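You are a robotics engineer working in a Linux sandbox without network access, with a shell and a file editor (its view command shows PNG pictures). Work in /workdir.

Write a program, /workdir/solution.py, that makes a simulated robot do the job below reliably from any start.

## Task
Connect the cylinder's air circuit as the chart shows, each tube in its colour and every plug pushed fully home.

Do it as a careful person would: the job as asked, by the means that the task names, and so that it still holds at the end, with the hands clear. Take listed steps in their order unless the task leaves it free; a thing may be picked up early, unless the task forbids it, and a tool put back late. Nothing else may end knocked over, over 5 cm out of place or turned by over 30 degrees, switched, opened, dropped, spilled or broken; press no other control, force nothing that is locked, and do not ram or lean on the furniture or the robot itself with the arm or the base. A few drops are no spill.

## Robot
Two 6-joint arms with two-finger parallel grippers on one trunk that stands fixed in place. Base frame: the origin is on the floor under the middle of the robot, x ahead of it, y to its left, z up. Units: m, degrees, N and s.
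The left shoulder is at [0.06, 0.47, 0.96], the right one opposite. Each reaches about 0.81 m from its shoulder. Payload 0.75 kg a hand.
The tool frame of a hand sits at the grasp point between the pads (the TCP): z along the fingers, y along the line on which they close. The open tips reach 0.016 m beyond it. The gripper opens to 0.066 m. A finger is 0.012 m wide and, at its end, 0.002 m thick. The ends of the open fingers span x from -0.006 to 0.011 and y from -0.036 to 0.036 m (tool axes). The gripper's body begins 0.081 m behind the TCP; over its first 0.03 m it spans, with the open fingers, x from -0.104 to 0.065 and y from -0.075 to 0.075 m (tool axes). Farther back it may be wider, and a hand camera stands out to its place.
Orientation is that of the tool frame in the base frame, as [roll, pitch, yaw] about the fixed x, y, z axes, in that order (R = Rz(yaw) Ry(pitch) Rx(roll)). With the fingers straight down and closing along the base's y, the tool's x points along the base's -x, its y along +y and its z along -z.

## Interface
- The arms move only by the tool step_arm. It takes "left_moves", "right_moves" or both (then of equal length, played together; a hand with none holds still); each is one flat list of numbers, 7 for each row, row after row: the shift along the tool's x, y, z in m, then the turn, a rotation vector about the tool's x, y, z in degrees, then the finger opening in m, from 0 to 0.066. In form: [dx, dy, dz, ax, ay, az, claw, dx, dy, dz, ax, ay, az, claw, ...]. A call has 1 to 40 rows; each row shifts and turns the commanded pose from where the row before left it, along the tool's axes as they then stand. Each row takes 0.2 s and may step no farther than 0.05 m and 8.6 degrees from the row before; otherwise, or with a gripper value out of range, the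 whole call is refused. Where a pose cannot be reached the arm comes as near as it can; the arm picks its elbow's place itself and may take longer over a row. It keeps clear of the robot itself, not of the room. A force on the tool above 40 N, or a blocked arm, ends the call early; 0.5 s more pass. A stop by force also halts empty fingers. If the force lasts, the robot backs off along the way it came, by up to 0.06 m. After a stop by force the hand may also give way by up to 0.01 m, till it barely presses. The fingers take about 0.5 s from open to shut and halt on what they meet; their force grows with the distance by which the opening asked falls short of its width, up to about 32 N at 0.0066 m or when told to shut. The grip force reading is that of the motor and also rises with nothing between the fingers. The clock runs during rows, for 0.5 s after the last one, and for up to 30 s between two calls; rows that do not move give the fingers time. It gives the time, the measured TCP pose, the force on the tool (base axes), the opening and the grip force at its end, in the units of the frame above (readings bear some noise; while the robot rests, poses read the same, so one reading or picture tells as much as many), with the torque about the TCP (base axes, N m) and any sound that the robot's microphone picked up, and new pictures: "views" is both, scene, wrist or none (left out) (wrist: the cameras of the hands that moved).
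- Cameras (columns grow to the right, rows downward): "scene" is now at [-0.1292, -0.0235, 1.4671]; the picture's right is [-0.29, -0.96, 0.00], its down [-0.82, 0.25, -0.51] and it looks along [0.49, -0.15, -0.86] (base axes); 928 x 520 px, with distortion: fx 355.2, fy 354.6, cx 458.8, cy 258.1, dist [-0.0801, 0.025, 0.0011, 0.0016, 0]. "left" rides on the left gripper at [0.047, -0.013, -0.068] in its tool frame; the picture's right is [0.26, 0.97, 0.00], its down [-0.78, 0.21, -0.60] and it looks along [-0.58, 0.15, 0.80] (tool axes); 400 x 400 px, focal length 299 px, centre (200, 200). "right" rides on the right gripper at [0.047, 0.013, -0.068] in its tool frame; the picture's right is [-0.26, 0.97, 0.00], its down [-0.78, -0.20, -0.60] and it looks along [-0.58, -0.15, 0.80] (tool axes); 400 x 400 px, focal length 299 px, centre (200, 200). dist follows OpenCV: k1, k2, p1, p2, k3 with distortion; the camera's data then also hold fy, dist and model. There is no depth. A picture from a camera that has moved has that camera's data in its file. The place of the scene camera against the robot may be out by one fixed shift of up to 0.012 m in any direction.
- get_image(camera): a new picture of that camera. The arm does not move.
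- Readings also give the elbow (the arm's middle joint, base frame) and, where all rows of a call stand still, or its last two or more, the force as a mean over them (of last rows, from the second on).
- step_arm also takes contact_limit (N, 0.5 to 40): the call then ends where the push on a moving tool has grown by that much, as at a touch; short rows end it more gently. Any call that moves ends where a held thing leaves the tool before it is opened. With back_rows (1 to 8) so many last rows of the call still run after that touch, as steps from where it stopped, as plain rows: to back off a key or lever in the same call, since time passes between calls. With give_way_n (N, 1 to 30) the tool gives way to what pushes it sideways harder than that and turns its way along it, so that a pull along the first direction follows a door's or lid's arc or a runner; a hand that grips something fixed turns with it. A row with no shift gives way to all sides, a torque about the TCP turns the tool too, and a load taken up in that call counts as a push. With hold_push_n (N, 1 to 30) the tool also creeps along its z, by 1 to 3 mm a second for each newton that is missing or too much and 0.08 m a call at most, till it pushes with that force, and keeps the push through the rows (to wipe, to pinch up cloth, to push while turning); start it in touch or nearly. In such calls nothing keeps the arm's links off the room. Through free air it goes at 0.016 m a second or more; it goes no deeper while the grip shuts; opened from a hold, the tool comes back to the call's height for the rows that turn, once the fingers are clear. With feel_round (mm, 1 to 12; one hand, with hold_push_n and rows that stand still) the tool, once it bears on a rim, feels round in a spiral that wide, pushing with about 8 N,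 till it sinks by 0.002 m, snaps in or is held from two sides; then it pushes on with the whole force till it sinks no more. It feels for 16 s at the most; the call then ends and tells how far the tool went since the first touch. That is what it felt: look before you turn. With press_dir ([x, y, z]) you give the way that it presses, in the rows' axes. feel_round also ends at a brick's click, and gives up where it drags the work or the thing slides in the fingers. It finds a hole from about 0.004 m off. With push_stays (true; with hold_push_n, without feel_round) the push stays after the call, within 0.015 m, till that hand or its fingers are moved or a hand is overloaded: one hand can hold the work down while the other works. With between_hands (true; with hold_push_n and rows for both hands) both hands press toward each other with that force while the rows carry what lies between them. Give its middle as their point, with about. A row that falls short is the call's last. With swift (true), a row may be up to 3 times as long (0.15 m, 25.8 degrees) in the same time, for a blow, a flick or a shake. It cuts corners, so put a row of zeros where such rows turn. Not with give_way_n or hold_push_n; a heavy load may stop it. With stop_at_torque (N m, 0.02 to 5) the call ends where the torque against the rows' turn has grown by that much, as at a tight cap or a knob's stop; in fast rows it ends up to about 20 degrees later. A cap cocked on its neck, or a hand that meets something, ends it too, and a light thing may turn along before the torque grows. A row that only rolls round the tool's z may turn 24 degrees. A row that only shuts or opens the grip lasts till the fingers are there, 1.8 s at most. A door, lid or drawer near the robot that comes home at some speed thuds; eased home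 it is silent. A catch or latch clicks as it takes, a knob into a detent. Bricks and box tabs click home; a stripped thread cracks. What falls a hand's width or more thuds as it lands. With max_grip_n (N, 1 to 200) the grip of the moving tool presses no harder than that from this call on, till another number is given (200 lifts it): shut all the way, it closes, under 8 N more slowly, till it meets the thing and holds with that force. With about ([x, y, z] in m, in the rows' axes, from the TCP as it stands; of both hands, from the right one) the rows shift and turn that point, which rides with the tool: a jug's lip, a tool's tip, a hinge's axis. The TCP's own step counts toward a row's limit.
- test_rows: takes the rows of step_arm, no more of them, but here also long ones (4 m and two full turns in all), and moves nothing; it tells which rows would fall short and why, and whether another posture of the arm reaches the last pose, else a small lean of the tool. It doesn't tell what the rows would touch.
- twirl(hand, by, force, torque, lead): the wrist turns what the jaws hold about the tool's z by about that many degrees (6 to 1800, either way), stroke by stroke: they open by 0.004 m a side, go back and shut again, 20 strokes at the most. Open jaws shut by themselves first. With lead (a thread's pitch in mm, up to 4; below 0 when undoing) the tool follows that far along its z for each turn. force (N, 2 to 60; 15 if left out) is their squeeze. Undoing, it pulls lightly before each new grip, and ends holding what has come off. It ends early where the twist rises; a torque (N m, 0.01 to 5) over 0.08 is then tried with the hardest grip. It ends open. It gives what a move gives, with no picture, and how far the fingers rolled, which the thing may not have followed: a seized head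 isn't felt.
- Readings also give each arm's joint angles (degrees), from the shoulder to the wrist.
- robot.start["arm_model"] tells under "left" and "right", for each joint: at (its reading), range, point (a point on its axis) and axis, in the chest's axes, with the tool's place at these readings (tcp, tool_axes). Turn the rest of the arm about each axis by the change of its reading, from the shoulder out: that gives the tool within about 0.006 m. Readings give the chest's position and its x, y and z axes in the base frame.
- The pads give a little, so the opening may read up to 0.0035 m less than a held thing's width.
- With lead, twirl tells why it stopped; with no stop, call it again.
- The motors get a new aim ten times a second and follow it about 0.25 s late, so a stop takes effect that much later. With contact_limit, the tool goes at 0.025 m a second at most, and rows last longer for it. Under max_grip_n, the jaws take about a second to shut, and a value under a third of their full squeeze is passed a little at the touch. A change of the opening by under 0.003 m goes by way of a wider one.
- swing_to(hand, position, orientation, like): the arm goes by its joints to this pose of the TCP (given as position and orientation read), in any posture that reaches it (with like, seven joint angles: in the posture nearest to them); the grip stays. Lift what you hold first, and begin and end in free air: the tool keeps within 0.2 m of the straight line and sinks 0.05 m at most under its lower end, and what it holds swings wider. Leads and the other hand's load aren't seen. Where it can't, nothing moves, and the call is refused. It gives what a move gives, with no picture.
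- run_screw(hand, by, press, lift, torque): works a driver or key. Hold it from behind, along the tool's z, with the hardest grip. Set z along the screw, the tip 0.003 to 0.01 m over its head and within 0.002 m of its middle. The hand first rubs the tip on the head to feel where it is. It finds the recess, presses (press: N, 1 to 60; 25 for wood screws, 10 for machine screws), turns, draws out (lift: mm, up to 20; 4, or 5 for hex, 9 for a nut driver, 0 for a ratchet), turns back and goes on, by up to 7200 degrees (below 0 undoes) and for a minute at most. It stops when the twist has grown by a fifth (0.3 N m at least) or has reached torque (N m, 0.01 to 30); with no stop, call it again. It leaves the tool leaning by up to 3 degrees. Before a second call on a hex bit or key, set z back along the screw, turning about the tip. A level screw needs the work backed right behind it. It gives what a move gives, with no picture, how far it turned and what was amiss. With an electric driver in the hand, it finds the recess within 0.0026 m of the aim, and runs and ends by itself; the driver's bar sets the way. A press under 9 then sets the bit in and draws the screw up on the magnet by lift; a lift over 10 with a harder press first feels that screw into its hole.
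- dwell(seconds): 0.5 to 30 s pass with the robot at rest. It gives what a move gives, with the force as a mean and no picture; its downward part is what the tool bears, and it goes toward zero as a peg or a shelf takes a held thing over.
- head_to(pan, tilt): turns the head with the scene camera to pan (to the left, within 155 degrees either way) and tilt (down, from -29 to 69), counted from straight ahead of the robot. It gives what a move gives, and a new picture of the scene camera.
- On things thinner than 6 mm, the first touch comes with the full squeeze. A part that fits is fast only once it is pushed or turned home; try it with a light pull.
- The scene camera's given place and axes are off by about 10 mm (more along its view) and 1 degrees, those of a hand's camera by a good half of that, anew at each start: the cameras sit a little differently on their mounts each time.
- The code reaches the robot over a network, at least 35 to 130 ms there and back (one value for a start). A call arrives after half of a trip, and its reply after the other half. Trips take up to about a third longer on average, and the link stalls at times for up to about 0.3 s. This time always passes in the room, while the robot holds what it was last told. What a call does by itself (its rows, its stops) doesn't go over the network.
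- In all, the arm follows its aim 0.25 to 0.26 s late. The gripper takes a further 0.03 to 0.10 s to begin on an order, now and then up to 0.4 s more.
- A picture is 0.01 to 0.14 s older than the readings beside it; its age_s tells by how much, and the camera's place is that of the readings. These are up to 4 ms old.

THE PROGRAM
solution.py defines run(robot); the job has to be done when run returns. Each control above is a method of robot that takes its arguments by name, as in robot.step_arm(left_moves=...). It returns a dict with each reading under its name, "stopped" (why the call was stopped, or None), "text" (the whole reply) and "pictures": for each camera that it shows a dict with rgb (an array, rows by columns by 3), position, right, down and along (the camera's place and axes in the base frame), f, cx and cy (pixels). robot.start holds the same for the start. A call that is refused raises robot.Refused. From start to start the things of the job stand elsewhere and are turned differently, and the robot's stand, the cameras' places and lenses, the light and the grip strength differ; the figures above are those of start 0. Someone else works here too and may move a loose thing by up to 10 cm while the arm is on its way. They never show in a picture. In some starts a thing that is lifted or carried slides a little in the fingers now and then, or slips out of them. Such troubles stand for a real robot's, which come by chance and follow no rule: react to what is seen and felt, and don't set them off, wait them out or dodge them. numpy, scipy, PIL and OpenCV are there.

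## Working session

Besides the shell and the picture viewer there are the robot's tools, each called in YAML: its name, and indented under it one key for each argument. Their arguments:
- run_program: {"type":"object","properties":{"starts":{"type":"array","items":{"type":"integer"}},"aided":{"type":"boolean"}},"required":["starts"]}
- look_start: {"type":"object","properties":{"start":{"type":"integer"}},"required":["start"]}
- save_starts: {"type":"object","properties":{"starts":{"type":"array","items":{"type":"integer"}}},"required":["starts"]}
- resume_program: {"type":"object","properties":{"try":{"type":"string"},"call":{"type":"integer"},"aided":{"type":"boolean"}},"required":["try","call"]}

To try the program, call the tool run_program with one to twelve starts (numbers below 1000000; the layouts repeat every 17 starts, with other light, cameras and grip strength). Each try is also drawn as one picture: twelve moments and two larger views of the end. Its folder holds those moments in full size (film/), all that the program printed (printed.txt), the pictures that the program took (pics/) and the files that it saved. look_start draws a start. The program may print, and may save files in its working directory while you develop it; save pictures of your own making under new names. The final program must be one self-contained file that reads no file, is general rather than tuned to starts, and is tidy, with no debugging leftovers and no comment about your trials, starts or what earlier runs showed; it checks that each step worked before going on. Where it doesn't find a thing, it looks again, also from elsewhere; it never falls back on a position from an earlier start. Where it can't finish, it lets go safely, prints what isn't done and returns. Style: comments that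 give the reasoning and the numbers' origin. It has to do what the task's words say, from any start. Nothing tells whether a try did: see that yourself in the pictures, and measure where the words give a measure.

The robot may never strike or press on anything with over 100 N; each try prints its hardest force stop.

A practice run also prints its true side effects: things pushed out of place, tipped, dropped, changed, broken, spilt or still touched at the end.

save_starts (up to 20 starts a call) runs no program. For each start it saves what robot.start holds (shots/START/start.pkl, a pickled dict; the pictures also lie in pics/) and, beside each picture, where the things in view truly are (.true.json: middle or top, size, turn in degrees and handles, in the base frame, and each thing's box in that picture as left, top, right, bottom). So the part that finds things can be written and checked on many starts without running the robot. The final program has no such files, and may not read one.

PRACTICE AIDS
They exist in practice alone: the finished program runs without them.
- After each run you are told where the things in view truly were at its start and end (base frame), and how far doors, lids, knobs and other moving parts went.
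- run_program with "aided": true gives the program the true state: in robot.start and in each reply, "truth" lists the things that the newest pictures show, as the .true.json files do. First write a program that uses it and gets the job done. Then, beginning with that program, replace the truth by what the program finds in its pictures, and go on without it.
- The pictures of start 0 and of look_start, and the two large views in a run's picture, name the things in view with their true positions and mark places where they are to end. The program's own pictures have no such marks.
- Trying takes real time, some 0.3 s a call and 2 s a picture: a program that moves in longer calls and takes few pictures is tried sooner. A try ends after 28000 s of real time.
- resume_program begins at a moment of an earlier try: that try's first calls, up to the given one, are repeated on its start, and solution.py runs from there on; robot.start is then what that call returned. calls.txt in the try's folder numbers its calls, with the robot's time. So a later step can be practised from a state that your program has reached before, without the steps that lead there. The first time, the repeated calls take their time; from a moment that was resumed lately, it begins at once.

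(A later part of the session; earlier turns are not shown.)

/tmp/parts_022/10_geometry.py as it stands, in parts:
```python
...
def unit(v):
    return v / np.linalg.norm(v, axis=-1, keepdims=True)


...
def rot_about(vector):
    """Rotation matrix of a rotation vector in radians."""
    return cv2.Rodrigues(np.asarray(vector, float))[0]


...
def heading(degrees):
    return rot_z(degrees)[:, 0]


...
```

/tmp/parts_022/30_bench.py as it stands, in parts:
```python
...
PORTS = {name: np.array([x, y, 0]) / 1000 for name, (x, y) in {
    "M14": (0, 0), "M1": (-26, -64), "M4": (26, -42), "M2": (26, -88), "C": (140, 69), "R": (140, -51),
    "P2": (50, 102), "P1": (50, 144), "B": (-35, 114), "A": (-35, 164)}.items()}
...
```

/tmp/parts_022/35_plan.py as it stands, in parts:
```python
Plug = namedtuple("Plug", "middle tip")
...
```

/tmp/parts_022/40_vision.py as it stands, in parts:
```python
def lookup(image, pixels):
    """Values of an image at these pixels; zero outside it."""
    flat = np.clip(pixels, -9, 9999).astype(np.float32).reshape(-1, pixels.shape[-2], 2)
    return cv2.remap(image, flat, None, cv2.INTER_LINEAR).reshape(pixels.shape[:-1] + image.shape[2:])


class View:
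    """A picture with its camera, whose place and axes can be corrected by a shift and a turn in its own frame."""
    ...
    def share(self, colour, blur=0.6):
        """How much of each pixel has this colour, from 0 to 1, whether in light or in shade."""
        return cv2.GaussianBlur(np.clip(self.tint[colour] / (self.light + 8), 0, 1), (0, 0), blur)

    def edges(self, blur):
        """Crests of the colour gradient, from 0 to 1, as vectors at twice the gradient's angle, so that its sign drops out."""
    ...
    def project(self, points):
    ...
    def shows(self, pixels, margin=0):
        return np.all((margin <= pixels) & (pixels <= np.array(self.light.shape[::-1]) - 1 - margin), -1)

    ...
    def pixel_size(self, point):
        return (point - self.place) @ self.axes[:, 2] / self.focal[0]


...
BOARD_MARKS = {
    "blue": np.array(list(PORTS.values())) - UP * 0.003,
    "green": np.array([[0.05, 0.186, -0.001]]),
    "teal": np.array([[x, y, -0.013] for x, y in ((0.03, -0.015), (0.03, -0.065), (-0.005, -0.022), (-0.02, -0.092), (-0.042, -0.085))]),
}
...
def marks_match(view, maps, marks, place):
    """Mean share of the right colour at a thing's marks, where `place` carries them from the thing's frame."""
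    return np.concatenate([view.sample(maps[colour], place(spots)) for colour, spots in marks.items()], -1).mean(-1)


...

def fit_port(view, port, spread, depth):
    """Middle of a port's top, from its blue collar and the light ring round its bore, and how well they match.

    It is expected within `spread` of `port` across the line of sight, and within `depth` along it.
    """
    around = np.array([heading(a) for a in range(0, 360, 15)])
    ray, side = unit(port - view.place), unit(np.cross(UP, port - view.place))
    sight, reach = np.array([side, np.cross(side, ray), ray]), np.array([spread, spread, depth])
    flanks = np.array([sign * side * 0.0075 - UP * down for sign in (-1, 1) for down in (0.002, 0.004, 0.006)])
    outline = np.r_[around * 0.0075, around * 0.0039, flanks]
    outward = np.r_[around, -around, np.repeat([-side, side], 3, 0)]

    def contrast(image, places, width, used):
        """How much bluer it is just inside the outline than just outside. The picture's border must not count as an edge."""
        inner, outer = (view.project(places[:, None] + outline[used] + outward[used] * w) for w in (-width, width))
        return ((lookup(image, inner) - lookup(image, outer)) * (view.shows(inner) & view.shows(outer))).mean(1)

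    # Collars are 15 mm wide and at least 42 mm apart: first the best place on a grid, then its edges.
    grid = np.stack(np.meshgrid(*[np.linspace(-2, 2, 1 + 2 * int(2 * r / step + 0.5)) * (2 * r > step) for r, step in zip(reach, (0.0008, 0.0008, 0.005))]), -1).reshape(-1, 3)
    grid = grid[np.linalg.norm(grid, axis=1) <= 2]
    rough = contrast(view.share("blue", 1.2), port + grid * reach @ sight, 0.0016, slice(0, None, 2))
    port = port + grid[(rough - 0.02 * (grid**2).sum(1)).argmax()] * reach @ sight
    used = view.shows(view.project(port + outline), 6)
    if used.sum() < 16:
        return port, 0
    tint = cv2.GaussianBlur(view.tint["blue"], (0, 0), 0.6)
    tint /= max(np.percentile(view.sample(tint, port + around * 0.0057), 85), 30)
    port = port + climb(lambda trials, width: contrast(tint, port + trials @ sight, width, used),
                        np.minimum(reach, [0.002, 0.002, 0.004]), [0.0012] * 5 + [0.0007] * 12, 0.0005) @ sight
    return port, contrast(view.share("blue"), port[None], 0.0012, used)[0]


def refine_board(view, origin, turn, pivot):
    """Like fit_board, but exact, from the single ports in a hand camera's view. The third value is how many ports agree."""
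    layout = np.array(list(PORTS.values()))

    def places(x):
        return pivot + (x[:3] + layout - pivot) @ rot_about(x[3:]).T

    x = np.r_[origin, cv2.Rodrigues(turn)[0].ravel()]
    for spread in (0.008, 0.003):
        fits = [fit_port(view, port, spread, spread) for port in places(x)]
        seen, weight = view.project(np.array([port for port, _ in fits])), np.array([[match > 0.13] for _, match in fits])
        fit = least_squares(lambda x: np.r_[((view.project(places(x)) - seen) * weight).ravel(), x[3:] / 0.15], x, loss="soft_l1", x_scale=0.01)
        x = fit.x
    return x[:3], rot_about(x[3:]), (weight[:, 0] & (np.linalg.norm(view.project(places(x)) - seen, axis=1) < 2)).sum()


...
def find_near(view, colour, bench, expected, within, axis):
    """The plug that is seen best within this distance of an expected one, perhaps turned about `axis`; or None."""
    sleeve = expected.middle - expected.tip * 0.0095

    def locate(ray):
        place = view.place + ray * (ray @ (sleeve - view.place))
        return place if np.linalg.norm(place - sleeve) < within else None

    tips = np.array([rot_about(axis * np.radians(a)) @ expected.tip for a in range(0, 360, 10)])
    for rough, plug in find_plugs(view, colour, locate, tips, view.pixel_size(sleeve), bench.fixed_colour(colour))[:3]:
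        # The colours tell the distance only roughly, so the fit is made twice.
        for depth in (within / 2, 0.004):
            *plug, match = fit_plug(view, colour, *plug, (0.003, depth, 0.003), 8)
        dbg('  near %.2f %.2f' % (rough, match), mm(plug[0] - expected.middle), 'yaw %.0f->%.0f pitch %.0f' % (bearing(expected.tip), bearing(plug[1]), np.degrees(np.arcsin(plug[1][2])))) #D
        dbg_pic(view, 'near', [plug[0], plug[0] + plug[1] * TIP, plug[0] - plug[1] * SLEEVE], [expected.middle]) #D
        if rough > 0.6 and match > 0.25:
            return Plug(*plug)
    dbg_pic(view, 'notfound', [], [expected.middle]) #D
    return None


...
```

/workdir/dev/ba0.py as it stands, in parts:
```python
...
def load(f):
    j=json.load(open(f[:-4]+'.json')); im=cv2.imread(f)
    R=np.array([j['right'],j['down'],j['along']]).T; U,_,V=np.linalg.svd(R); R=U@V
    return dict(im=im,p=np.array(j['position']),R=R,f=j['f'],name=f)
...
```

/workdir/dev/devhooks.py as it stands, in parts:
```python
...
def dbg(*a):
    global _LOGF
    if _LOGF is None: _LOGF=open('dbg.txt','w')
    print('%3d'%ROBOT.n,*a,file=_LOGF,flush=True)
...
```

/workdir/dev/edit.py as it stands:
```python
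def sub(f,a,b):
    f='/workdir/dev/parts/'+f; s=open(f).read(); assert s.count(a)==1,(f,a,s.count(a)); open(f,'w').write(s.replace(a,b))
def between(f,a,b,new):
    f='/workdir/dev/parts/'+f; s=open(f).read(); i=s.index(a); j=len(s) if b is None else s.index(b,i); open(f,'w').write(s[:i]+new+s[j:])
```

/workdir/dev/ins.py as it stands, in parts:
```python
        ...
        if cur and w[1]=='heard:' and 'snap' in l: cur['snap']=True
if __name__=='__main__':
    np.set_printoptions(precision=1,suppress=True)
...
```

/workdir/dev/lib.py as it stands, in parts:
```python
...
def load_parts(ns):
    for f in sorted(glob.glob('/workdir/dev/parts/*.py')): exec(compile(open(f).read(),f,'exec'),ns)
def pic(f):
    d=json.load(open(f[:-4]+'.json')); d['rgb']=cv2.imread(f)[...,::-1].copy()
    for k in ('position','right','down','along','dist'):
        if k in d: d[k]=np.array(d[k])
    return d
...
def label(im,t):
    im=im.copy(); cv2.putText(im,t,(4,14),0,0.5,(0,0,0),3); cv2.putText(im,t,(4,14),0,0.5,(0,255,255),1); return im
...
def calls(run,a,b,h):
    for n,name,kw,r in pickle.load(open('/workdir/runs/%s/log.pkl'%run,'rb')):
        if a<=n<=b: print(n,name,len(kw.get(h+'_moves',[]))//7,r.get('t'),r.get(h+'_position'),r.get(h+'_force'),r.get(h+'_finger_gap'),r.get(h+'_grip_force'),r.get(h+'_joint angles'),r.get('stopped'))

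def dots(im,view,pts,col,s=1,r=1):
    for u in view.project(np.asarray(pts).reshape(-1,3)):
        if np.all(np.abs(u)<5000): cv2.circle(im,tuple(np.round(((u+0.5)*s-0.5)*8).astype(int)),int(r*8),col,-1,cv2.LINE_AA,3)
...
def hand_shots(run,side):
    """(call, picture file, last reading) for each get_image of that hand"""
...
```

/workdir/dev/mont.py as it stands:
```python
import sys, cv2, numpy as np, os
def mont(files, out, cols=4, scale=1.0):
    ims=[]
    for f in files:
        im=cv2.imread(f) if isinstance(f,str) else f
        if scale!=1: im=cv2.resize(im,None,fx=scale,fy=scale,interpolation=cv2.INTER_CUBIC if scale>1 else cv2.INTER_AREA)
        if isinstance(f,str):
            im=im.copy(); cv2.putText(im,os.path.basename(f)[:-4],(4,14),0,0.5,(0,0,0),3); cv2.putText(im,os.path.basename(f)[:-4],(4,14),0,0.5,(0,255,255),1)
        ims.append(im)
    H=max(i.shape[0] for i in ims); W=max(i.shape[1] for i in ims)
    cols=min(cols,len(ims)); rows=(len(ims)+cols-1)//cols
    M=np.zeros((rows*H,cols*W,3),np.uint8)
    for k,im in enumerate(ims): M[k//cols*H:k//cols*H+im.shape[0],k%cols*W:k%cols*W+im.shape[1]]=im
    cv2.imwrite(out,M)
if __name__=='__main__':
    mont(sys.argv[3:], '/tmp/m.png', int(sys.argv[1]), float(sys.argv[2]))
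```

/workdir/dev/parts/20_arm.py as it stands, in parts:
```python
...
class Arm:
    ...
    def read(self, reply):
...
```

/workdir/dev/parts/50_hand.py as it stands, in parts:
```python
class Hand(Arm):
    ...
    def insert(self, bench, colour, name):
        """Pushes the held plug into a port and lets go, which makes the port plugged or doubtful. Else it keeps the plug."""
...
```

```bash
cd /workdir/dev; wc -l parts/*.py | tail -1; python3 - <<'EOF'
import sys; sys.argv=['x','022','023']
exec(open('ins.py').read().split("if __name__")[0])
import collections,re
c=collections.Counter((re.sub(r'[-\d.]+','#',r.get('say','direct'))[:170],r['snap']) for r in rows)
for k,v in sorted(c.items()): print(v,k)
for lo,hi in((0,5),(5,10),(10,30),(30,99)):
    s=[r['snap'] for r in rows if lo<=abs(r['q'][5])<hi and min(r['m'][:2])>0.4]; print('q5',lo,hi,len(s),sum(s))
for lo,hi in((0,57),(57,61),(61,66),(66,99)):
    s=[r['snap'] for r in rows if lo<=r['sl']<hi and min(r['m'][:2])>0.4]; print('slant',lo,hi,len(s),sum(s))
print('time of seek',np.percentile([r['dt'] for r in rows if 'dt' in r and r['snap']],[10,50,90]))
EOF
for d in ../runs/023*; do grep -E ' port ' $d/dbg.txt | tr -d '[]' | awk '$4>0.4{m=sqrt($5^2+$6^2+$7^2); if(m>mx)mx=m} END{printf "%.0f ",mx}'; done; echo
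```

```text
 1434 total
10 ('', False)
30 ('', True)
3 ('direct', False)
10 ('direct', True)
6 ('stopped in row # (left hand): it sank and bears again, or is held from two sides; the commanded pose is now the measured one', False)
45 ('stopped in row # (left hand): it sank and bears again, or is held from two sides; the commanded pose is now the measured one', True)
11 ('stopped in row # (right hand): it sank and bears again, or is held from two sides; the commanded pose is now the measured one', False)
62 ('stopped in row # (right hand): it sank and bears again, or is held from two sides; the commanded pose is now the measured one', True)
q5 0 5 16 11
q5 5 10 20 18
q5 10 30 75 71
q5 30 99 38 31
slant 0 57 73 67
slant 57 61 46 39
slant 61 66 20 17
slant 66 99 10 8
time of seek [ 4.14  8.1  17.5 ]
5 22 12 4 5 9 22 5 26 14 9 13 
```

```bash
cd /workdir/dev; python3 - <<'EOF'
import glob,pickle,numpy as np
from scipy.spatial.transform import Rotation as R
np.set_printoptions(precision=1,suppress=True)
out=[]
for d in sorted(glob.glob('/workdir/runs/02[23]_start*')):
    L=pickle.load(open(d+'/log.pkl','rb'))
    for i,(n,name,kw,r) in enumerate(L):
        if kw.get('feel_round'):
            h='left' if 'left_moves' in kw else 'right'
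            p=np.array(r[h+'_position']); A=R.from_euler('xyz',r[h+'_orientation'],degrees=True).as_matrix(); p0=p.copy()
            a=A[:2,2]/np.linalg.norm(A[:2,2]); M=np.array([[a[0],a[1],0],[-a[1],a[0],0],[0,0,1]])
            for n2,name2,kw2,r2 in L[i+1:i+20]:
                if h+'_moves' not in kw2: continue
                for row in np.reshape(kw2[h+'_moves'],(-1,7)): p=p+A@row[:3]; A=A@R.from_rotvec(row[3:6],degrees=True).as_matrix()
                if r2['stopped'] or 'out of reach' in r2['text']: break
                if r2[h+'_position'][2]>p0[2]+0.03:
                    out.append((bool(r['stopped']),*(M@(r2[h+'_position']-p)*1000),*(M@r[h+'_force']))); break
out=np.array(out)
for s in(1,0): o=out[out[:,0]==s,1:]; print(s,len(o),o.mean(0),o.std(0))
o=out[out[:,0]==0,1:]; print(o[:14]); print(np.corrcoef(o[:,2],o[:,5])[0,1])
EOF
```

```text
1 123 [ -0.2   0.2 -11.   -2.4   0.1   2.1] [1.2 1.6 3.8 2.7 0.6 2. ]
0 40 [ -3.6  -0.5 -25.2  -0.1   0.3   6.9] [2.4 5.7 8.7 7.4 2.8 3.1]
[[ -4.6  -3.8 -35.4   1.5   1.2   7. ]
 [ -5.3   8.3 -32.6   0.5  -4.    7.8]
 [ -3.6   5.8 -19.7   3.1  -2.9   5.9]
 [ -1.1  -2.  -32.2  -7.3   0.5  10.7]
 [ -1.4  -5.5 -29.4  -7.3   3.7  14.2]
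 [ -4.2  -2.1 -34.    2.9   1.6   9. ]
 [ -2.2   3.4 -19.6  -1.3  -3.    6.6]
 [ -5.2  -2.  -22.2   9.6   0.5   3.6]
 [ -3.7  -1.4 -13.7   9.6   2.9   1.3]
 [ -3.6   2.5  -5.3  -5.7   0.5  10.9]
 [ -3.6   0.6 -18.9   2.   -1.7   5.9]
 [ -4.7  -2.3 -32.   13.8   0.2   4.5]
 [ -3.8   1.4 -22.1  -7.1  -1.2   9.3]
 [ -1.4   1.8 -34.6 -15.7  -2.3   8.6]]
-0.14017086201932452
```

```bash
cd /workdir/runs/023_start110; awk '($1>=266 && $1<=290) || ($1>=486 && $1<=512)' dbg.txt | grep -E 'bear|pull|felt|touch|settled' | cut -c1-100; python3 ../../dev/mont.py 4 0.75 $(ls d2[67]*portM2.jpg | tail -2) $(ls d4[89]*portM2.jpg | tail -2) $(ls d5[12]*near.jpg d5[12]*notf* 2>/dev/null| head -2) $(ls d8[56]*portM1.jpg | tail -1) $(ls d88*portM1.jpg | tail -1)
```

```text
266   pull 6 17.2 [ 0.6  0.  -2.2]
275   settled [0.2 0.8 3.1]
276   touch [ 1.  -0.5 -3. ] [-2.  -0.6  3.3]
277   felt [  0.1  -0.1 -11.4] [-2.  -5.2 11.2] 
278   bear 9 0 [-0.1 -0.2 -0.1] [-1.9 -0.5 11.7]
279   bear 12 0 [-0.  -0.3 -0.1] [-2.7 -1.2 14.2]
280   bear 12 9 [ 1.2 -0.8 -0.5] [-8.4  1.2 18.9]
281   bear 15 9 [ 0.9 -0.7 -0.7] [-7.  -0.8 23.5]
282   bear 18 9 [ 0.8 -0.9 -0.8] [-4.1  1.4 22.2]
283   bear 21 9 [ 0.7 -0.8 -1. ] [-2.9  0.5 24.8]
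284   bear 24 9 [ 1.2 -0.7 -1.2] [-9.7 -1.8 32.9]
285   pull 3 1.2 [-10.5   1.1   0.5]
286   pull 6 2.7 [ 2.  -0.9 -5.8]
287   pull 9 14.0 [-0.3  0.6 -3.2]
494   settled [ 0.1 -0.1  3. ]
495   touch [ 0.7  0.6 -3.9] [-5.2 -4.8  4. ]
496   felt [  1.6   2.  -11.6] [-0.9 -1.4  0.9] ): it sank and bears again, or i
497   bear 9 0 [-0.1 -0.4 -0.1] [ 2.  -1.  12.1]
498   bear 12 0 [-0.1 -0.4 -0.1] [-1.6 -0.4 14.9]
499   bear 12 9 [ 2.7 -0.8 -1.5] [-4.8  0.6 16.4]
500   bear 15 9 [ 3.  -0.8 -1.9] [-2.   0.4 21.3]
501   bear 18 9 [ 3.7 -0.9 -2.2] [-3.9 -0.3 21.6]
502   bear 21 9 [ 3.8 -1.  -2.7] [-1.8  0.5 24.6]
503   bear 24 9 [ 4.4 -1.  -4.5] [-2.6 -0.  28.1]
504   pull 3 1.0 [-15.8  -0.2   1.4]
505   pull 6 1.8 [ 2.1  0.8 -8.2]
506   pull 9 2.2 [  1.6   0.4 -12.4]
507   pull 12 5.3 [-4.2 -0.1 -7.4]
```

View /tmp/m.png

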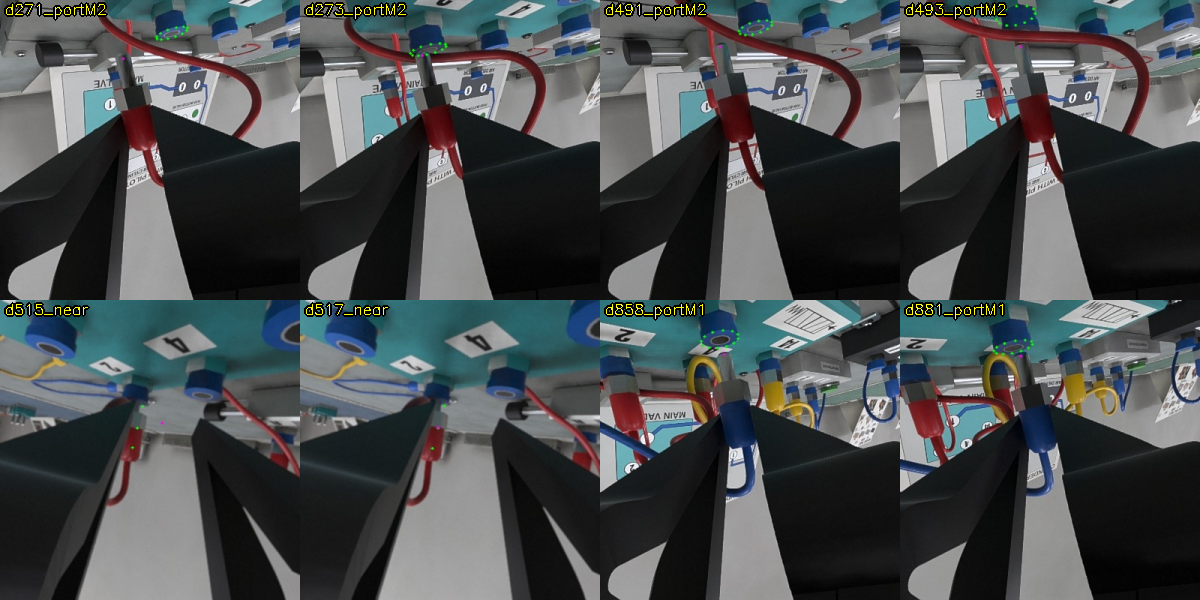

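```bash
cd /workdir/runs; awk '($1>=222 && $1<=236)' 023_start106/dbg.txt | grep -vE 'chart|shift' | cut -c1-140; awk '($1>=908 && $1<=912)' 023_start16/dbg.txt | grep -vE 'chart|shift' | cut -c1-140; python3 - <<'EOF'
import glob,numpy as np
rows=[]
for d in sorted(glob.glob('/workdir/runs/02[23]_start*')):
    k=0
    for l in open(d+'/dbg.txt'):
        w=l.replace('[',' ').replace(']',' ').split()
        if len(w)<2: continue
        if w[1]=='MOVE': k=0; z=float(l.split('[')[1].split(']')[0].split()[2])
        if w[1]=='near':
            k+=1
            if k<=2 and float(w[2])>0.6 and float(w[3])>0.25: rows.append((k,z,*map(float,w[2:7]),float(w[-1])))
r=np.array(rows); np.set_printoptions(precision=1,suppress=True)
for k in(1,2):
    s=r[(r[:,0]==k)]; print(k,len(s),'dz pct',np.percentile(s[:,6],[0,1,5,50,95,99,100]),'dxy',np.percentile(np.hypot(s[:,4],s[:,5]),[50,95,99,100]))
EOF
python3 ../dev/mont.py 3 1 023_start106/d22[5-9]_n* 023_start16/d910_near.jpg
```

```text
222 scene yellow 0.0 (-113,-140) 180; 4.9 (-49,-143) -10;
222 MOVE yellow lay down right P2 13.8 ('right', 105, 20, 0, False) [-113.7 -140.1  -44.7] None
224   near 1.15 0.50 [ 5.3 -4.1  0.1] yaw 180->-174 pitch -6
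224   grasp ('right', 105, 10, 0, False)
226   near 1.09 0.48 [-4.4  2.3  0.7] yaw -174->-174 pitch -5
229   down [1.1 0.8 9.8] [-11.3 -17.3  24.4]
230 !! step_arm t 414.6 stopped: stopped in row 1 (right hand): the force on the tool passed its limit at 46 N (the readings are from after 
230   missed, gap 0.0048
236 scene yellow 0.0 (-113,-140) -174; 4.9 (-47,-144) -10;
236 MOVE yellow lay down right P2 11.7 ('right', 105, 10, 0, False) [-113.7 -140.1  -44.7] None
908 scene blue 0.0 (-67,295) -80; 0.0 (33,385) 10; 0.0 (25,229) -90; 5.0 (6,213) -19; 0.0 (21,354) -19; 0.7 (-24,238) 150;
908 MOVE blue plug in left P1 0.0 ('left', 55, 0, 0, False) [-67.9 295.3 -44.7] (array([ -3.8, 449.3]), 100)
910   near 0.84 0.24 [-15.3  38.9  -5.9] yaw -80->102 pitch -34
910   near 0.84 0.33 [ 20.7  12.3 -69.3] yaw -80->-101 pitch 2
910   grasp ('left', 55, 0, 0, False)
911 !! step_arm t 1821.5 stopped: stopped in row 5 (left hand): the force on the tool passed its limit at 40 N (the readings are from after 
1 280 dz pct [-16.1 -11.5  -8.    0.1  15.2  17.1  19.7] dxy [ 7.4 21.8 37.2 47. ]
2 273 dz pct [-69.3  -6.3  -2.8   0.1   3.4   7.9  15.2] dxy [ 2.   7.2 11.8 24.1]
```

View /tmp/m.png

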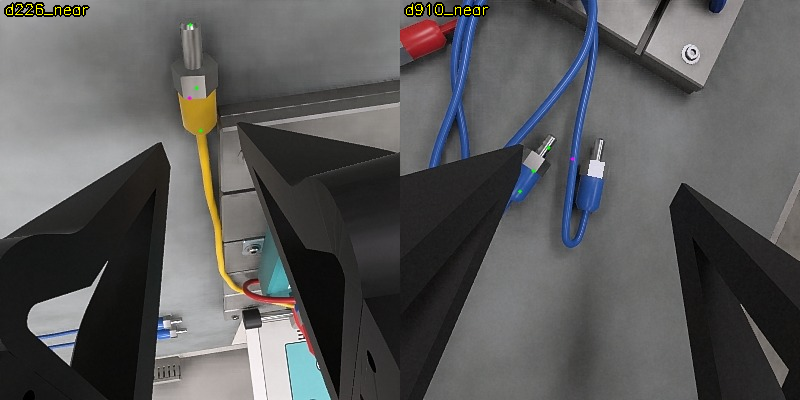

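```bash
cd /workdir/runs; cat > ../dev/tails.py <<'EOF'
import glob,re,sys,numpy as np,collections
res=collections.defaultdict(list)
for d in sorted(sum((glob.glob('/workdir/runs/%s_start*'%a) for a in sys.argv[1:]),[])):
    site=None; snap=False
    for l in open(d+'/dbg.txt'):
        w=l.split()
        if len(w)<2: continue
        if w[1]=='MOVE':
            m=re.search(r'array\(\[(.*?),(.*?)\]\), (-?\d+)',l); site=m and (float(m[1]),float(m[2]),int(m[3])); key=(w[5],w[6]); snap=False
        if 'snap' in l: snap=True
        if w[1]=='scene' and site and snap:
            c=[tuple(map(float,x)) for x in re.findall(r'([\d.]+) \((-?\d+),(-?\d+)\) (-?\d+);',l)]
            if c:
                b=min(c,key=lambda x:x[0]+np.hypot(x[1]-site[0],x[2]-site[1])/100); e=np.hypot(b[1]-site[0],b[2]-site[1]); a=(b[3]-site[2]+180)%360-180
                res[key].append('%d/%d'%(e,a)+('(%s)'%d.split('start')[1] if e>100 else ''))
            site=None
for k,v in res.items(): print(k,*v)
EOF
python3 ../dev/tails.py 022 023; cd ../dev; python3 -c "
from lib import *
calls('023_start111',266,273,'left'); calls('023_start106',196,206,'right')
" | grep -v get_image | cut -c1-140; ls ../runs/023_start111/film | head -20
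```

```text
('right', 'R') 70/-80 150/90(13) 67/-70 74/-70 27/-80 95/130 79/-39 79/-70 60/-60 61/-70 40/70
('left', 'C') 66/0 50/0 24/10 49/10 46/0 83/-10 33/0 16/19 68/10 126/90(110) 29/0 32/0 73/-10 30/10
('right', 'M14') 106/-49(0) 130/31(13) 120/-40(103) 23/-9 175/-80(106) 18/-9 19/-9 19/-9 30/10 67/-30 22/0 156/31(16)
('left', 'P1') 20/10 55/0 69/-10 71/20 29/0 55/-10 30/0 18/10 125/-51(108) 40/0 43/10 202/70(111) 54/70 50/0 92/-10
('right', 'M1') 7/-19 4/0 5/-10 16/-19 21/0 6/-10 23/-10 58/-20 43/-10 14/-10 225/119(112) 19/-10 136/-130(16) 6/-10
('right', 'M4') 85/-70
('left', 'R') 56/0 38/-9 398/169(3)
('left', 'B') 129/-120(16)
('left', 'P2') 31/-50 104/-110(3)
('right', 'M2') 75/-80 50/70
266 step_arm 1 471.5 [0.3031, 0.2329, 0.7806] [2.9, -1.7, -4.3] 0.0118 21.4 [24.8, 21.3, 0.0, 137.5, 83.7, 34.8, 35.5] None
268 step_arm 29 479.1 [0.2343, 0.4488, 1.124] [0.8, 0.0, 2.2] 0.0115 22.1 [5.7, -71.4, 0.0, 137.4, 1.3, 57.5, -0.9] None
269 dwell 0 481.7 [0.2341, 0.4489, 1.1235] [0.4, 0.1, 2.5] 0.0115 21.6 [4.8, -71.4, 0.0, 137.5, 2.2, 57.5, -1.7] None
270 step_arm 21 486.5 [0.3638, 0.2469, 0.9776] [-2.6, 3.0, -0.1] 0.0115 21.9 [36.2, -17.3, 0.0, 141.8, 9.3, 1.3, -8.0] None
271 step_arm 3 487.7 [0.384, 0.2274, 0.9614] [-3.0, 3.3, 0.3] 0.0115 22.1 [37.0, -9.5, 0.0, 139.8, 2.7, -6.8, -3.3] None
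272 step_arm 6 489.4 [0.4212, 0.1204, 0.8459] [-2.8, 2.4, 2.6] 0.0115 22.4 [42.8, 23.9, 0.0, 123.6, -7.8, -23.7, 4.5] None
196 step_arm 1 356.7 [0.4779, -0.2126, 0.768] [4.1, 1.6, -2.7] 0.0115 33.1 [17.5, 46.9, 0.0, 83.5, 42.8, 61.9, 59.3] None
198 step_arm 26 363.2 [0.3034, -0.3825, 1.1297] [0.3, -0.7, 2.4] 0.0115 32.9 [16.2, -53.8, 0.0, 134.3, 6.9, 41.5, -13.3] None
199 dwell 0 365.8 [0.3031, -0.3822, 1.129] [-0.7, 1.2, 1.1] 0.0115 33.2 [16.2, -53.8, 0.0, 134.4, 7.1, 41.5, -13.3] None
200 step_arm 22 371.1 [0.4021, -0.1318, 0.952] [-2.4, -2.1, 0.9] 0.0115 33.1 [44.0, 4.6, 0.0, 123.5, -36.2, -2.6, 29.8] None
201 step_arm 9 373.5 [0.4043, -0.0075, 0.8466] [-2.1, -2.7, 1.9] 0.0115 33.1 [52.7, 31.8, 0.0, 103.3, -13.9, -6.9, 7.2] None
203 step_arm 1 375.3 [0.4124, 0.004, 0.8371] [-2.4, -2.9, 1.9] 0.0115 32.7 [52.6, 35.2, 0.0, 101.2, -12.1, -10.8, 3.4] None
205 step_arm 1 376.9 [0.4146, 0.0283, 0.8362] [-2.1, -3.7, 1.5] 0.0115 33.1 [54.3, 38.0, 0.0, 94.2, -11.5, -4.4, 4.5] None
00_0s.png
01_49s.png
02_106s.png
03_164s.png
04_234s.png
05_340s.png
06_510s.png
07_604s.png
08_670s.png
09_716s.png
10_804s.png
11_877s.png
```

```bash
cd /workdir/dev; cat > /tmp/e.py <<'EOF'
import sys; sys.path.insert(0,'/workdir/dev')
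from edit import *
between('40_vision.py','    def contrast(image, places, width, used):','    # Collars are 15 mm wide','''    tubes = cv2.dilate((view.share("red") + view.share("yellow") > 0.35).astype(np.float32), np.ones((3, 3)))

    def contrast(image, places, width, used):
        """How much bluer it is just inside the outline than just outside.

        Neither the picture's border nor a tube in front must count as an edge. What a tube hides counts as a faint one.
        """
        inner, outer = (view.project(places[:, None] + outline[used] + outward[used] * w) for w in (-width, width))
        step = (lookup(image, inner) - lookup(image, outer)) * (view.shows(inner) & view.shows(outer))
        return (step + (0.15 - step) * np.maximum(lookup(tubes, inner), lookup(tubes, outer))).mean(1)

''')
sub('40_vision.py','def refine_board(','''def port_at(view, place, name):
    """Which port the one at this place is, the named one or a neighbour, by what else of the board shows round it."""
    maps = {colour: view.share(colour, 0.002 / view.pixel_size(place)) for colour in BOARD_MARKS}
    neighbours = [other for other in PORTS if np.linalg.norm(PORTS[other] - PORTS[name]) < 0.07]
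    # The named port is the likelier by the worth of one mark.
    return max(neighbours, key=lambda other: 0.03 * (other == name)
               + marks_match(view, maps, BOARD_MARKS, lambda spots: place - PORTS[other] + spots))


def refine_board(''')
sub('40_vision.py','''        if rough > 0.6 and match > 0.25:
            return Plug(*plug)''','''        if rough > 0.6 and match > 0.25:
            # A finger that hides part of the sleeve makes it look thin, and so too far off.
            ray = unit(plug[0] - view.place)
            beyond = (plug[0] - expected.middle) @ ray
            return Plug(plug[0] - ray * beyond * (beyond > 0.7 * within), plug[1])''')
EOF
python3 /tmp/e.py; cat > portset.py <<'EOF'
"""collects the port looks of runs with their views"""
import sys,re,glob; sys.path.insert(0,'/workdir/dev')
from lib import *
ns={}; load_parts(ns); globals().update(ns)
def nums(s): return [float(x) for x in re.findall(r'-?\d+\.?\d*',s)]
def looks(run):
    L=pickle.load(open('/workdir/runs/%s/log.pkl'%run,'rb')); side={n:kw['camera'] for n,name,kw,r in L if name=='get_image'}
    shots={h:{n:(f,r) for n,f,r in hand_shots(run,h)} for h in('left','right')}
    shift={};tilt={};best={};off={};sure={'left':True,'right':True}; out=[]; mount={}
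    for l in open('/workdir/runs/%s/dbg.txt'%run):
        w=l.split()
        if len(w)<2: continue
        if w[1]=='survey':
            x=nums(l)[1:]
            if x[9]>best.get(w[2],0): best[w[2]]=x[9]; tilt[w[2]]=rot_about(np.radians(x[6:9]))
        if w[1]=='shift': shift[side[int(w[0])]]=np.array(nums(l)[4:7])/1000
        if w[1]=='bench':
            x=nums(l)[1:]; origin=np.array(x[:3]); off={'left':np.array(x[6:9])/1000,'right':np.array(x[9:12])/1000}; off0={k:v.copy() for k,v in off.items()}
        if w[1]=='port':
            n=int(w[0]); h=side[n]; f,r=shots[h][n]; m=float(w[3]); c=np.array(nums(l.split('[')[1].split(']')[0]))/1000; tip=np.array(nums(l.split('[')[2].split(']')[0]))
            found=origin+PORTS[w[2]]+off[h]+c
            out.append(dict(run=run,n=n,h=h,f=f,name=w[2],m=m,found=found,sure=sure[h],first=origin+PORTS[w[2]]+off0[h],shift=shift[h],tilt=tilt[h],place=np.array(r[h+'_position']),tip=tip))
            if m>0.33: off[h]=off[h]+c
            elif m>0.195: sure[h]=False
    return out
def view_of(k):
    v=View(pic(k['f'])); v.place=k['place']+k['tilt'].T@(v.place+v.axes@k['shift']-k['place']); v.axes=k['tilt'].T@v.axes; return v
EOF
cat > /tmp/t3.py <<'EOF'
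import sys; sys.path.insert(0,'/workdir/dev')
from portset import *
import time
rng=np.random.default_rng(0); res=[]; t0=time.time()
for d in sorted(glob.glob('/workdir/runs/023_start*')):
    K=[k for k in looks(os.path.basename(d)) if np.hypot(*k['tip'][:2])>27]
    for k in K[:14]:
        v=view_of(k); e=rng.normal(0,0.007,3) if k['m']>0.33 else np.zeros(3)
        p,m=fit_port(v,k['first']+e,0.009,0.009); who=port_at(v,p,k['name'])
        # identity if it had latched on a neighbour
        wrong=[(o,port_at(v,p+PORTS[o]-PORTS[k['name']],k['name'])) for o in PORTS if o!=k['name'] and np.linalg.norm(PORTS[o]-PORTS[k['name']])<0.07 and v.shows(v.project(p+PORTS[o]-PORTS[k['name']]),10)] if m>0.45 else []
        res.append((k,p,m,who,wrong,np.linalg.norm(k['first']+e-p)))
print(len(res),'%.2f s each'%((time.time()-t0)/len(res)))
good=[r for r in res if r[0]['sure'] and r[0]['m']>0.42]
err=np.array([np.linalg.norm(r[1]-r[0]['found']) for r in good])*1000
print('known',len(good),'agree',(err<3).sum(),'match pct',np.percentile([r[2] for r,e in zip(good,err) if e<3],[0,5,50]).round(2))
for r,e in zip(good,err):
    if e>=3: print('  differs',r[0]['run'],r[0]['n'],r[0]['name'],'%.0f mm m %.2f'%(e,r[2]),r[3],'start err %.0f'%(1000*np.linalg.norm(r[0]['first']-r[0]['found'])))
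print('identity rejects',[(r[0]['run'],r[0]['n'],r[0]['name'],r[3],round(float(r[2]),2)) for r in res if r[2]>0.3 and r[3]!=r[0]['name']])
W=[(r[0]['name'],o,w) for r in res for o,w in r[4]]; print('neighbour tests',len(W),'not caught',[(n,o) for n,o,w in W if w==n])
print('start16 left',[(r[0]['n'],round(float(r[2]),2),round(r[5]*1000)) for r in res if r[0]['run']=='023_start16' and r[0]['h']=='left'])
EOF
python3 /tmp/t3.py; ls /workdir/runs/023_start3 | grep -v '^d[0-9]'
```

```text
152 0.18 s each
known 70 agree 65 match pct [0.38 0.45 0.59]
  differs 023_start106 107 M2 17 mm m 0.12 M2 start err 15
  differs 023_start110 108 M2 6 mm m 0.62 M2 start err 8
  differs 023_start112 78 R 4 mm m 0.51 R start err 2
  differs 023_start3 80 M2 6 mm m 0.41 M2 start err 7
  differs 023_start3 236 P2 13 mm m 0.11 P2 start err 17
identity rejects [('023_start107', 190, 'M4', 'M1', 0.65)]
neighbour tests 82 not caught [('B', 'A'), ('P2', 'P1'), ('B', 'A')]
start16 left [(49, 0.15, 10), (51, 0.49, 17), (53, 0.47, 18), (55, 0.48, 17), (263, 0.1, 10), (267, 0.11, 11), (269, 0.1, 11), (295, 0.11, 10), (297, 0.5, 20), (299, 0.57, 19), (301, 0.11, 9), (328, 0.55, 18)]
calls.txt
dbg.txt
film
film.png
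log.pkl
pics
printed.txt
solution.py
```

```bash
cd /workdir/dev; cat > /tmp/e.py <<'EOF'
import sys; sys.path.insert(0,'/workdir/dev')
from edit import *
between('40_vision.py','def port_at(','def refine_board(','')
sub('40_vision.py','''def fit_port(view, port, spread, depth):
    """Middle of a port's top, from its blue collar and the light ring round its bore, and how well they match.

    It is expected within `spread` of `port` across the line of sight, and within `depth` along it.
    """''','''def fit_port(view, port, spread, depth, name=None):
    """Middle of a port's top, from its blue collar and the light ring round its bore, and how well they match.

    It is expected within `spread` of `port` across the line of sight, and within `depth` along it.
    Given its `name`, the rest of the board has to fit round it, so that no neighbour is taken for it.
    """''')
between('40_vision.py','    # Collars are 15 mm wide','    used = view.shows','''    # First the best place on a grid that reaches twice as far as expected, then the exact edges.
    counts = (2 * reach / [0.0008, 0.0008, 0.005] + 0.5).astype(int)
    grid = np.stack(np.meshgrid(*[np.arange(-n, n + 1) * 2 / max(n, 1) for n in counts]), -1).reshape(-1, 3)
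    grid = grid[np.linalg.norm(grid, axis=1) <= 2]
    places = port + grid * reach @ sight
    rough = contrast(view.share("blue", 1.2), places, 0.0016, slice(0, None, 2)) - 0.02 * (grid**2).sum(1)
    if name:
        maps = {colour: view.share(colour, 0.002 / view.pixel_size(port)) for colour in BOARD_MARKS}
        rough += LAYW * marks_match(view, maps, BOARD_MARKS, lambda spots: places[:, None] - PORTS[name] + spots)
    port = places[rough.argmax()]
''')
EOF
python3 /tmp/e.py; cat > /tmp/t3.py <<'EOF'
import sys; sys.path.insert(0,'/workdir/dev')
from portset import *
import portset,time
S=[]
for d in sorted(glob.glob('/workdir/runs/023_start*')):
    K=[k for k in looks(os.path.basename(d)) if np.hypot(*k['tip'][:2])>27]
    for k in K[:16]:
        v=view_of(k); ns['LAYW']=2
        p,m=fit_port(v,k['found'] if k['sure'] and k['m']>0.42 else k['first'],*((0.002,0.004) if k['sure'] and k['m']>0.42 else (0.013,0.01)),k['name'])
        S.append((k,v,p,m))
print(len(S),sum(s[3]>0.42 for s in S),'true errors',np.percentile([np.linalg.norm(s[2]-s[0]['first'])*1000 for s in S if s[3]>0.42],[50,90,99,100]).round())
print('unfound',[(s[0]['run'][9:],s[0]['n'],round(float(s[3]),2)) for s in S if s[3]<=0.42])
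for w in map(float,sys.argv[1:]):
    ns['LAYW']=w; rng=np.random.default_rng(1); c=[0,0,0]; bad=[]; t0=time.time()
    for k,v,p,m in S:
        if m>0.42:
            e=rng.normal(0,1,3); e*=rng.uniform(0.01,0.025)/np.linalg.norm(e)
            q,mq=fit_port(v,p+e,0.013,0.01,k['name']); err=np.linalg.norm(q-p)*1000
            i=0 if err<5 and mq>0.33 else 1 if mq<=0.33 else 2; c[i]+=1
            if i==2: bad.append((k['run'][9:],k['n'],k['name'],round(err),round(float(mq),2)))
    print(w,'ok/rejected/wrong',c,bad,'%.2f s'%((time.time()-t0)/sum(c)))
EOF
python3 /tmp/t3.py 0 1.5 3
```

```text
163 124 true errors [ 7. 18. 21. 21.]
unfound [('103', 74, 0.35), ('104', 76, 0.29), ('104', 80, 0.29), ('104', 113, 0.27), ('104', 115, 0.36), ('108', 146, 0.34), ('108', 150, 0.32), ('108', 154, 0.37), ('108', 156, 0.25), ('108', 176, 0.38), ('108', 178, 0.15), ('108', 233, 0.39), ('108', 269, 0.4), ('108', 339, 0.37), ('108', 377, 0.34), ('110', 114, 0.41), ('110', 199, 0.28), ('110', 246, 0.35), ('110', 271, 0.4), ('110', 357, 0.33), ('110', 359, 0.3), ('110', 363, 0.35), ('111', 74, 0.33), ('111', 141, 0.4), ('112', 99, 0.27), ('15', 150, 0.1), ('15', 152, 0.15), ('15', 154, 0.0), ('15', 251, 0.38), ('15', 298, 0.21), ('15', 460, 0.32), ('15', 487, 0.0), ('3', 80, 0.41), ('3', 115, 0.41), ('3', 150, 0.4), ('3', 234, 0.28), ('3', 257, 0.34), ('3', 333, 0.38), ('3', 420, 0.42)]
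0.0 ok/rejected/wrong [123, 0, 1] [('107', 75, 'R', 5, 0.45)] 0.24 s
1.5 ok/rejected/wrong [124, 0, 0] [] 0.24 s
3.0 ok/rejected/wrong [124, 0, 0] [] 0.22 s
```

```bash
cd /workdir/dev; sed -i 's/LAYW \*/2 */' parts/40_vision.py; cat > /tmp/t4.py <<'EOF'
import sys; sys.path.insert(0,'/workdir/dev')
from portset import *
tiles=[]
for d in sorted(glob.glob('/workdir/runs/023_start*')):
    K=[k for k in looks(os.path.basename(d)) if np.hypot(*k['tip'][:2])>27]
    for k in K[:16]:
        if k['m']>0.45: continue
        v=view_of(k); p,m=fit_port(v,k['first'],0.013,0.01,k['name'])
        if m<=0.42:
            im=cv2.resize(np.clip(v.rgb[...,::-1],0,255).astype(np.uint8),None,fx=1,fy=1); dots(im,v,[p+heading(a)*0.0075 for a in range(0,360,30)],(0,255,0),1,0.8)
            u=np.clip(v.project(p),[75,55],[325,345]).astype(int); tiles.append((m,label(im[u[1]-55:u[1]+55,u[0]-75:u[0]+75],'%s/%d %.2f'%(k['run'][9:],k['n'],m))))
tiles=[t for m,t in sorted(tiles,key=lambda t:t[0])]
while len(tiles)%8: tiles.append(tiles[0]*0)
cv2.imwrite('/tmp/m.png',np.vstack([np.hstack(tiles[i:i+8]) for i in range(0,len(tiles),8)]))
EOF
python3 /tmp/t4.py
```

```text
(no output)
```

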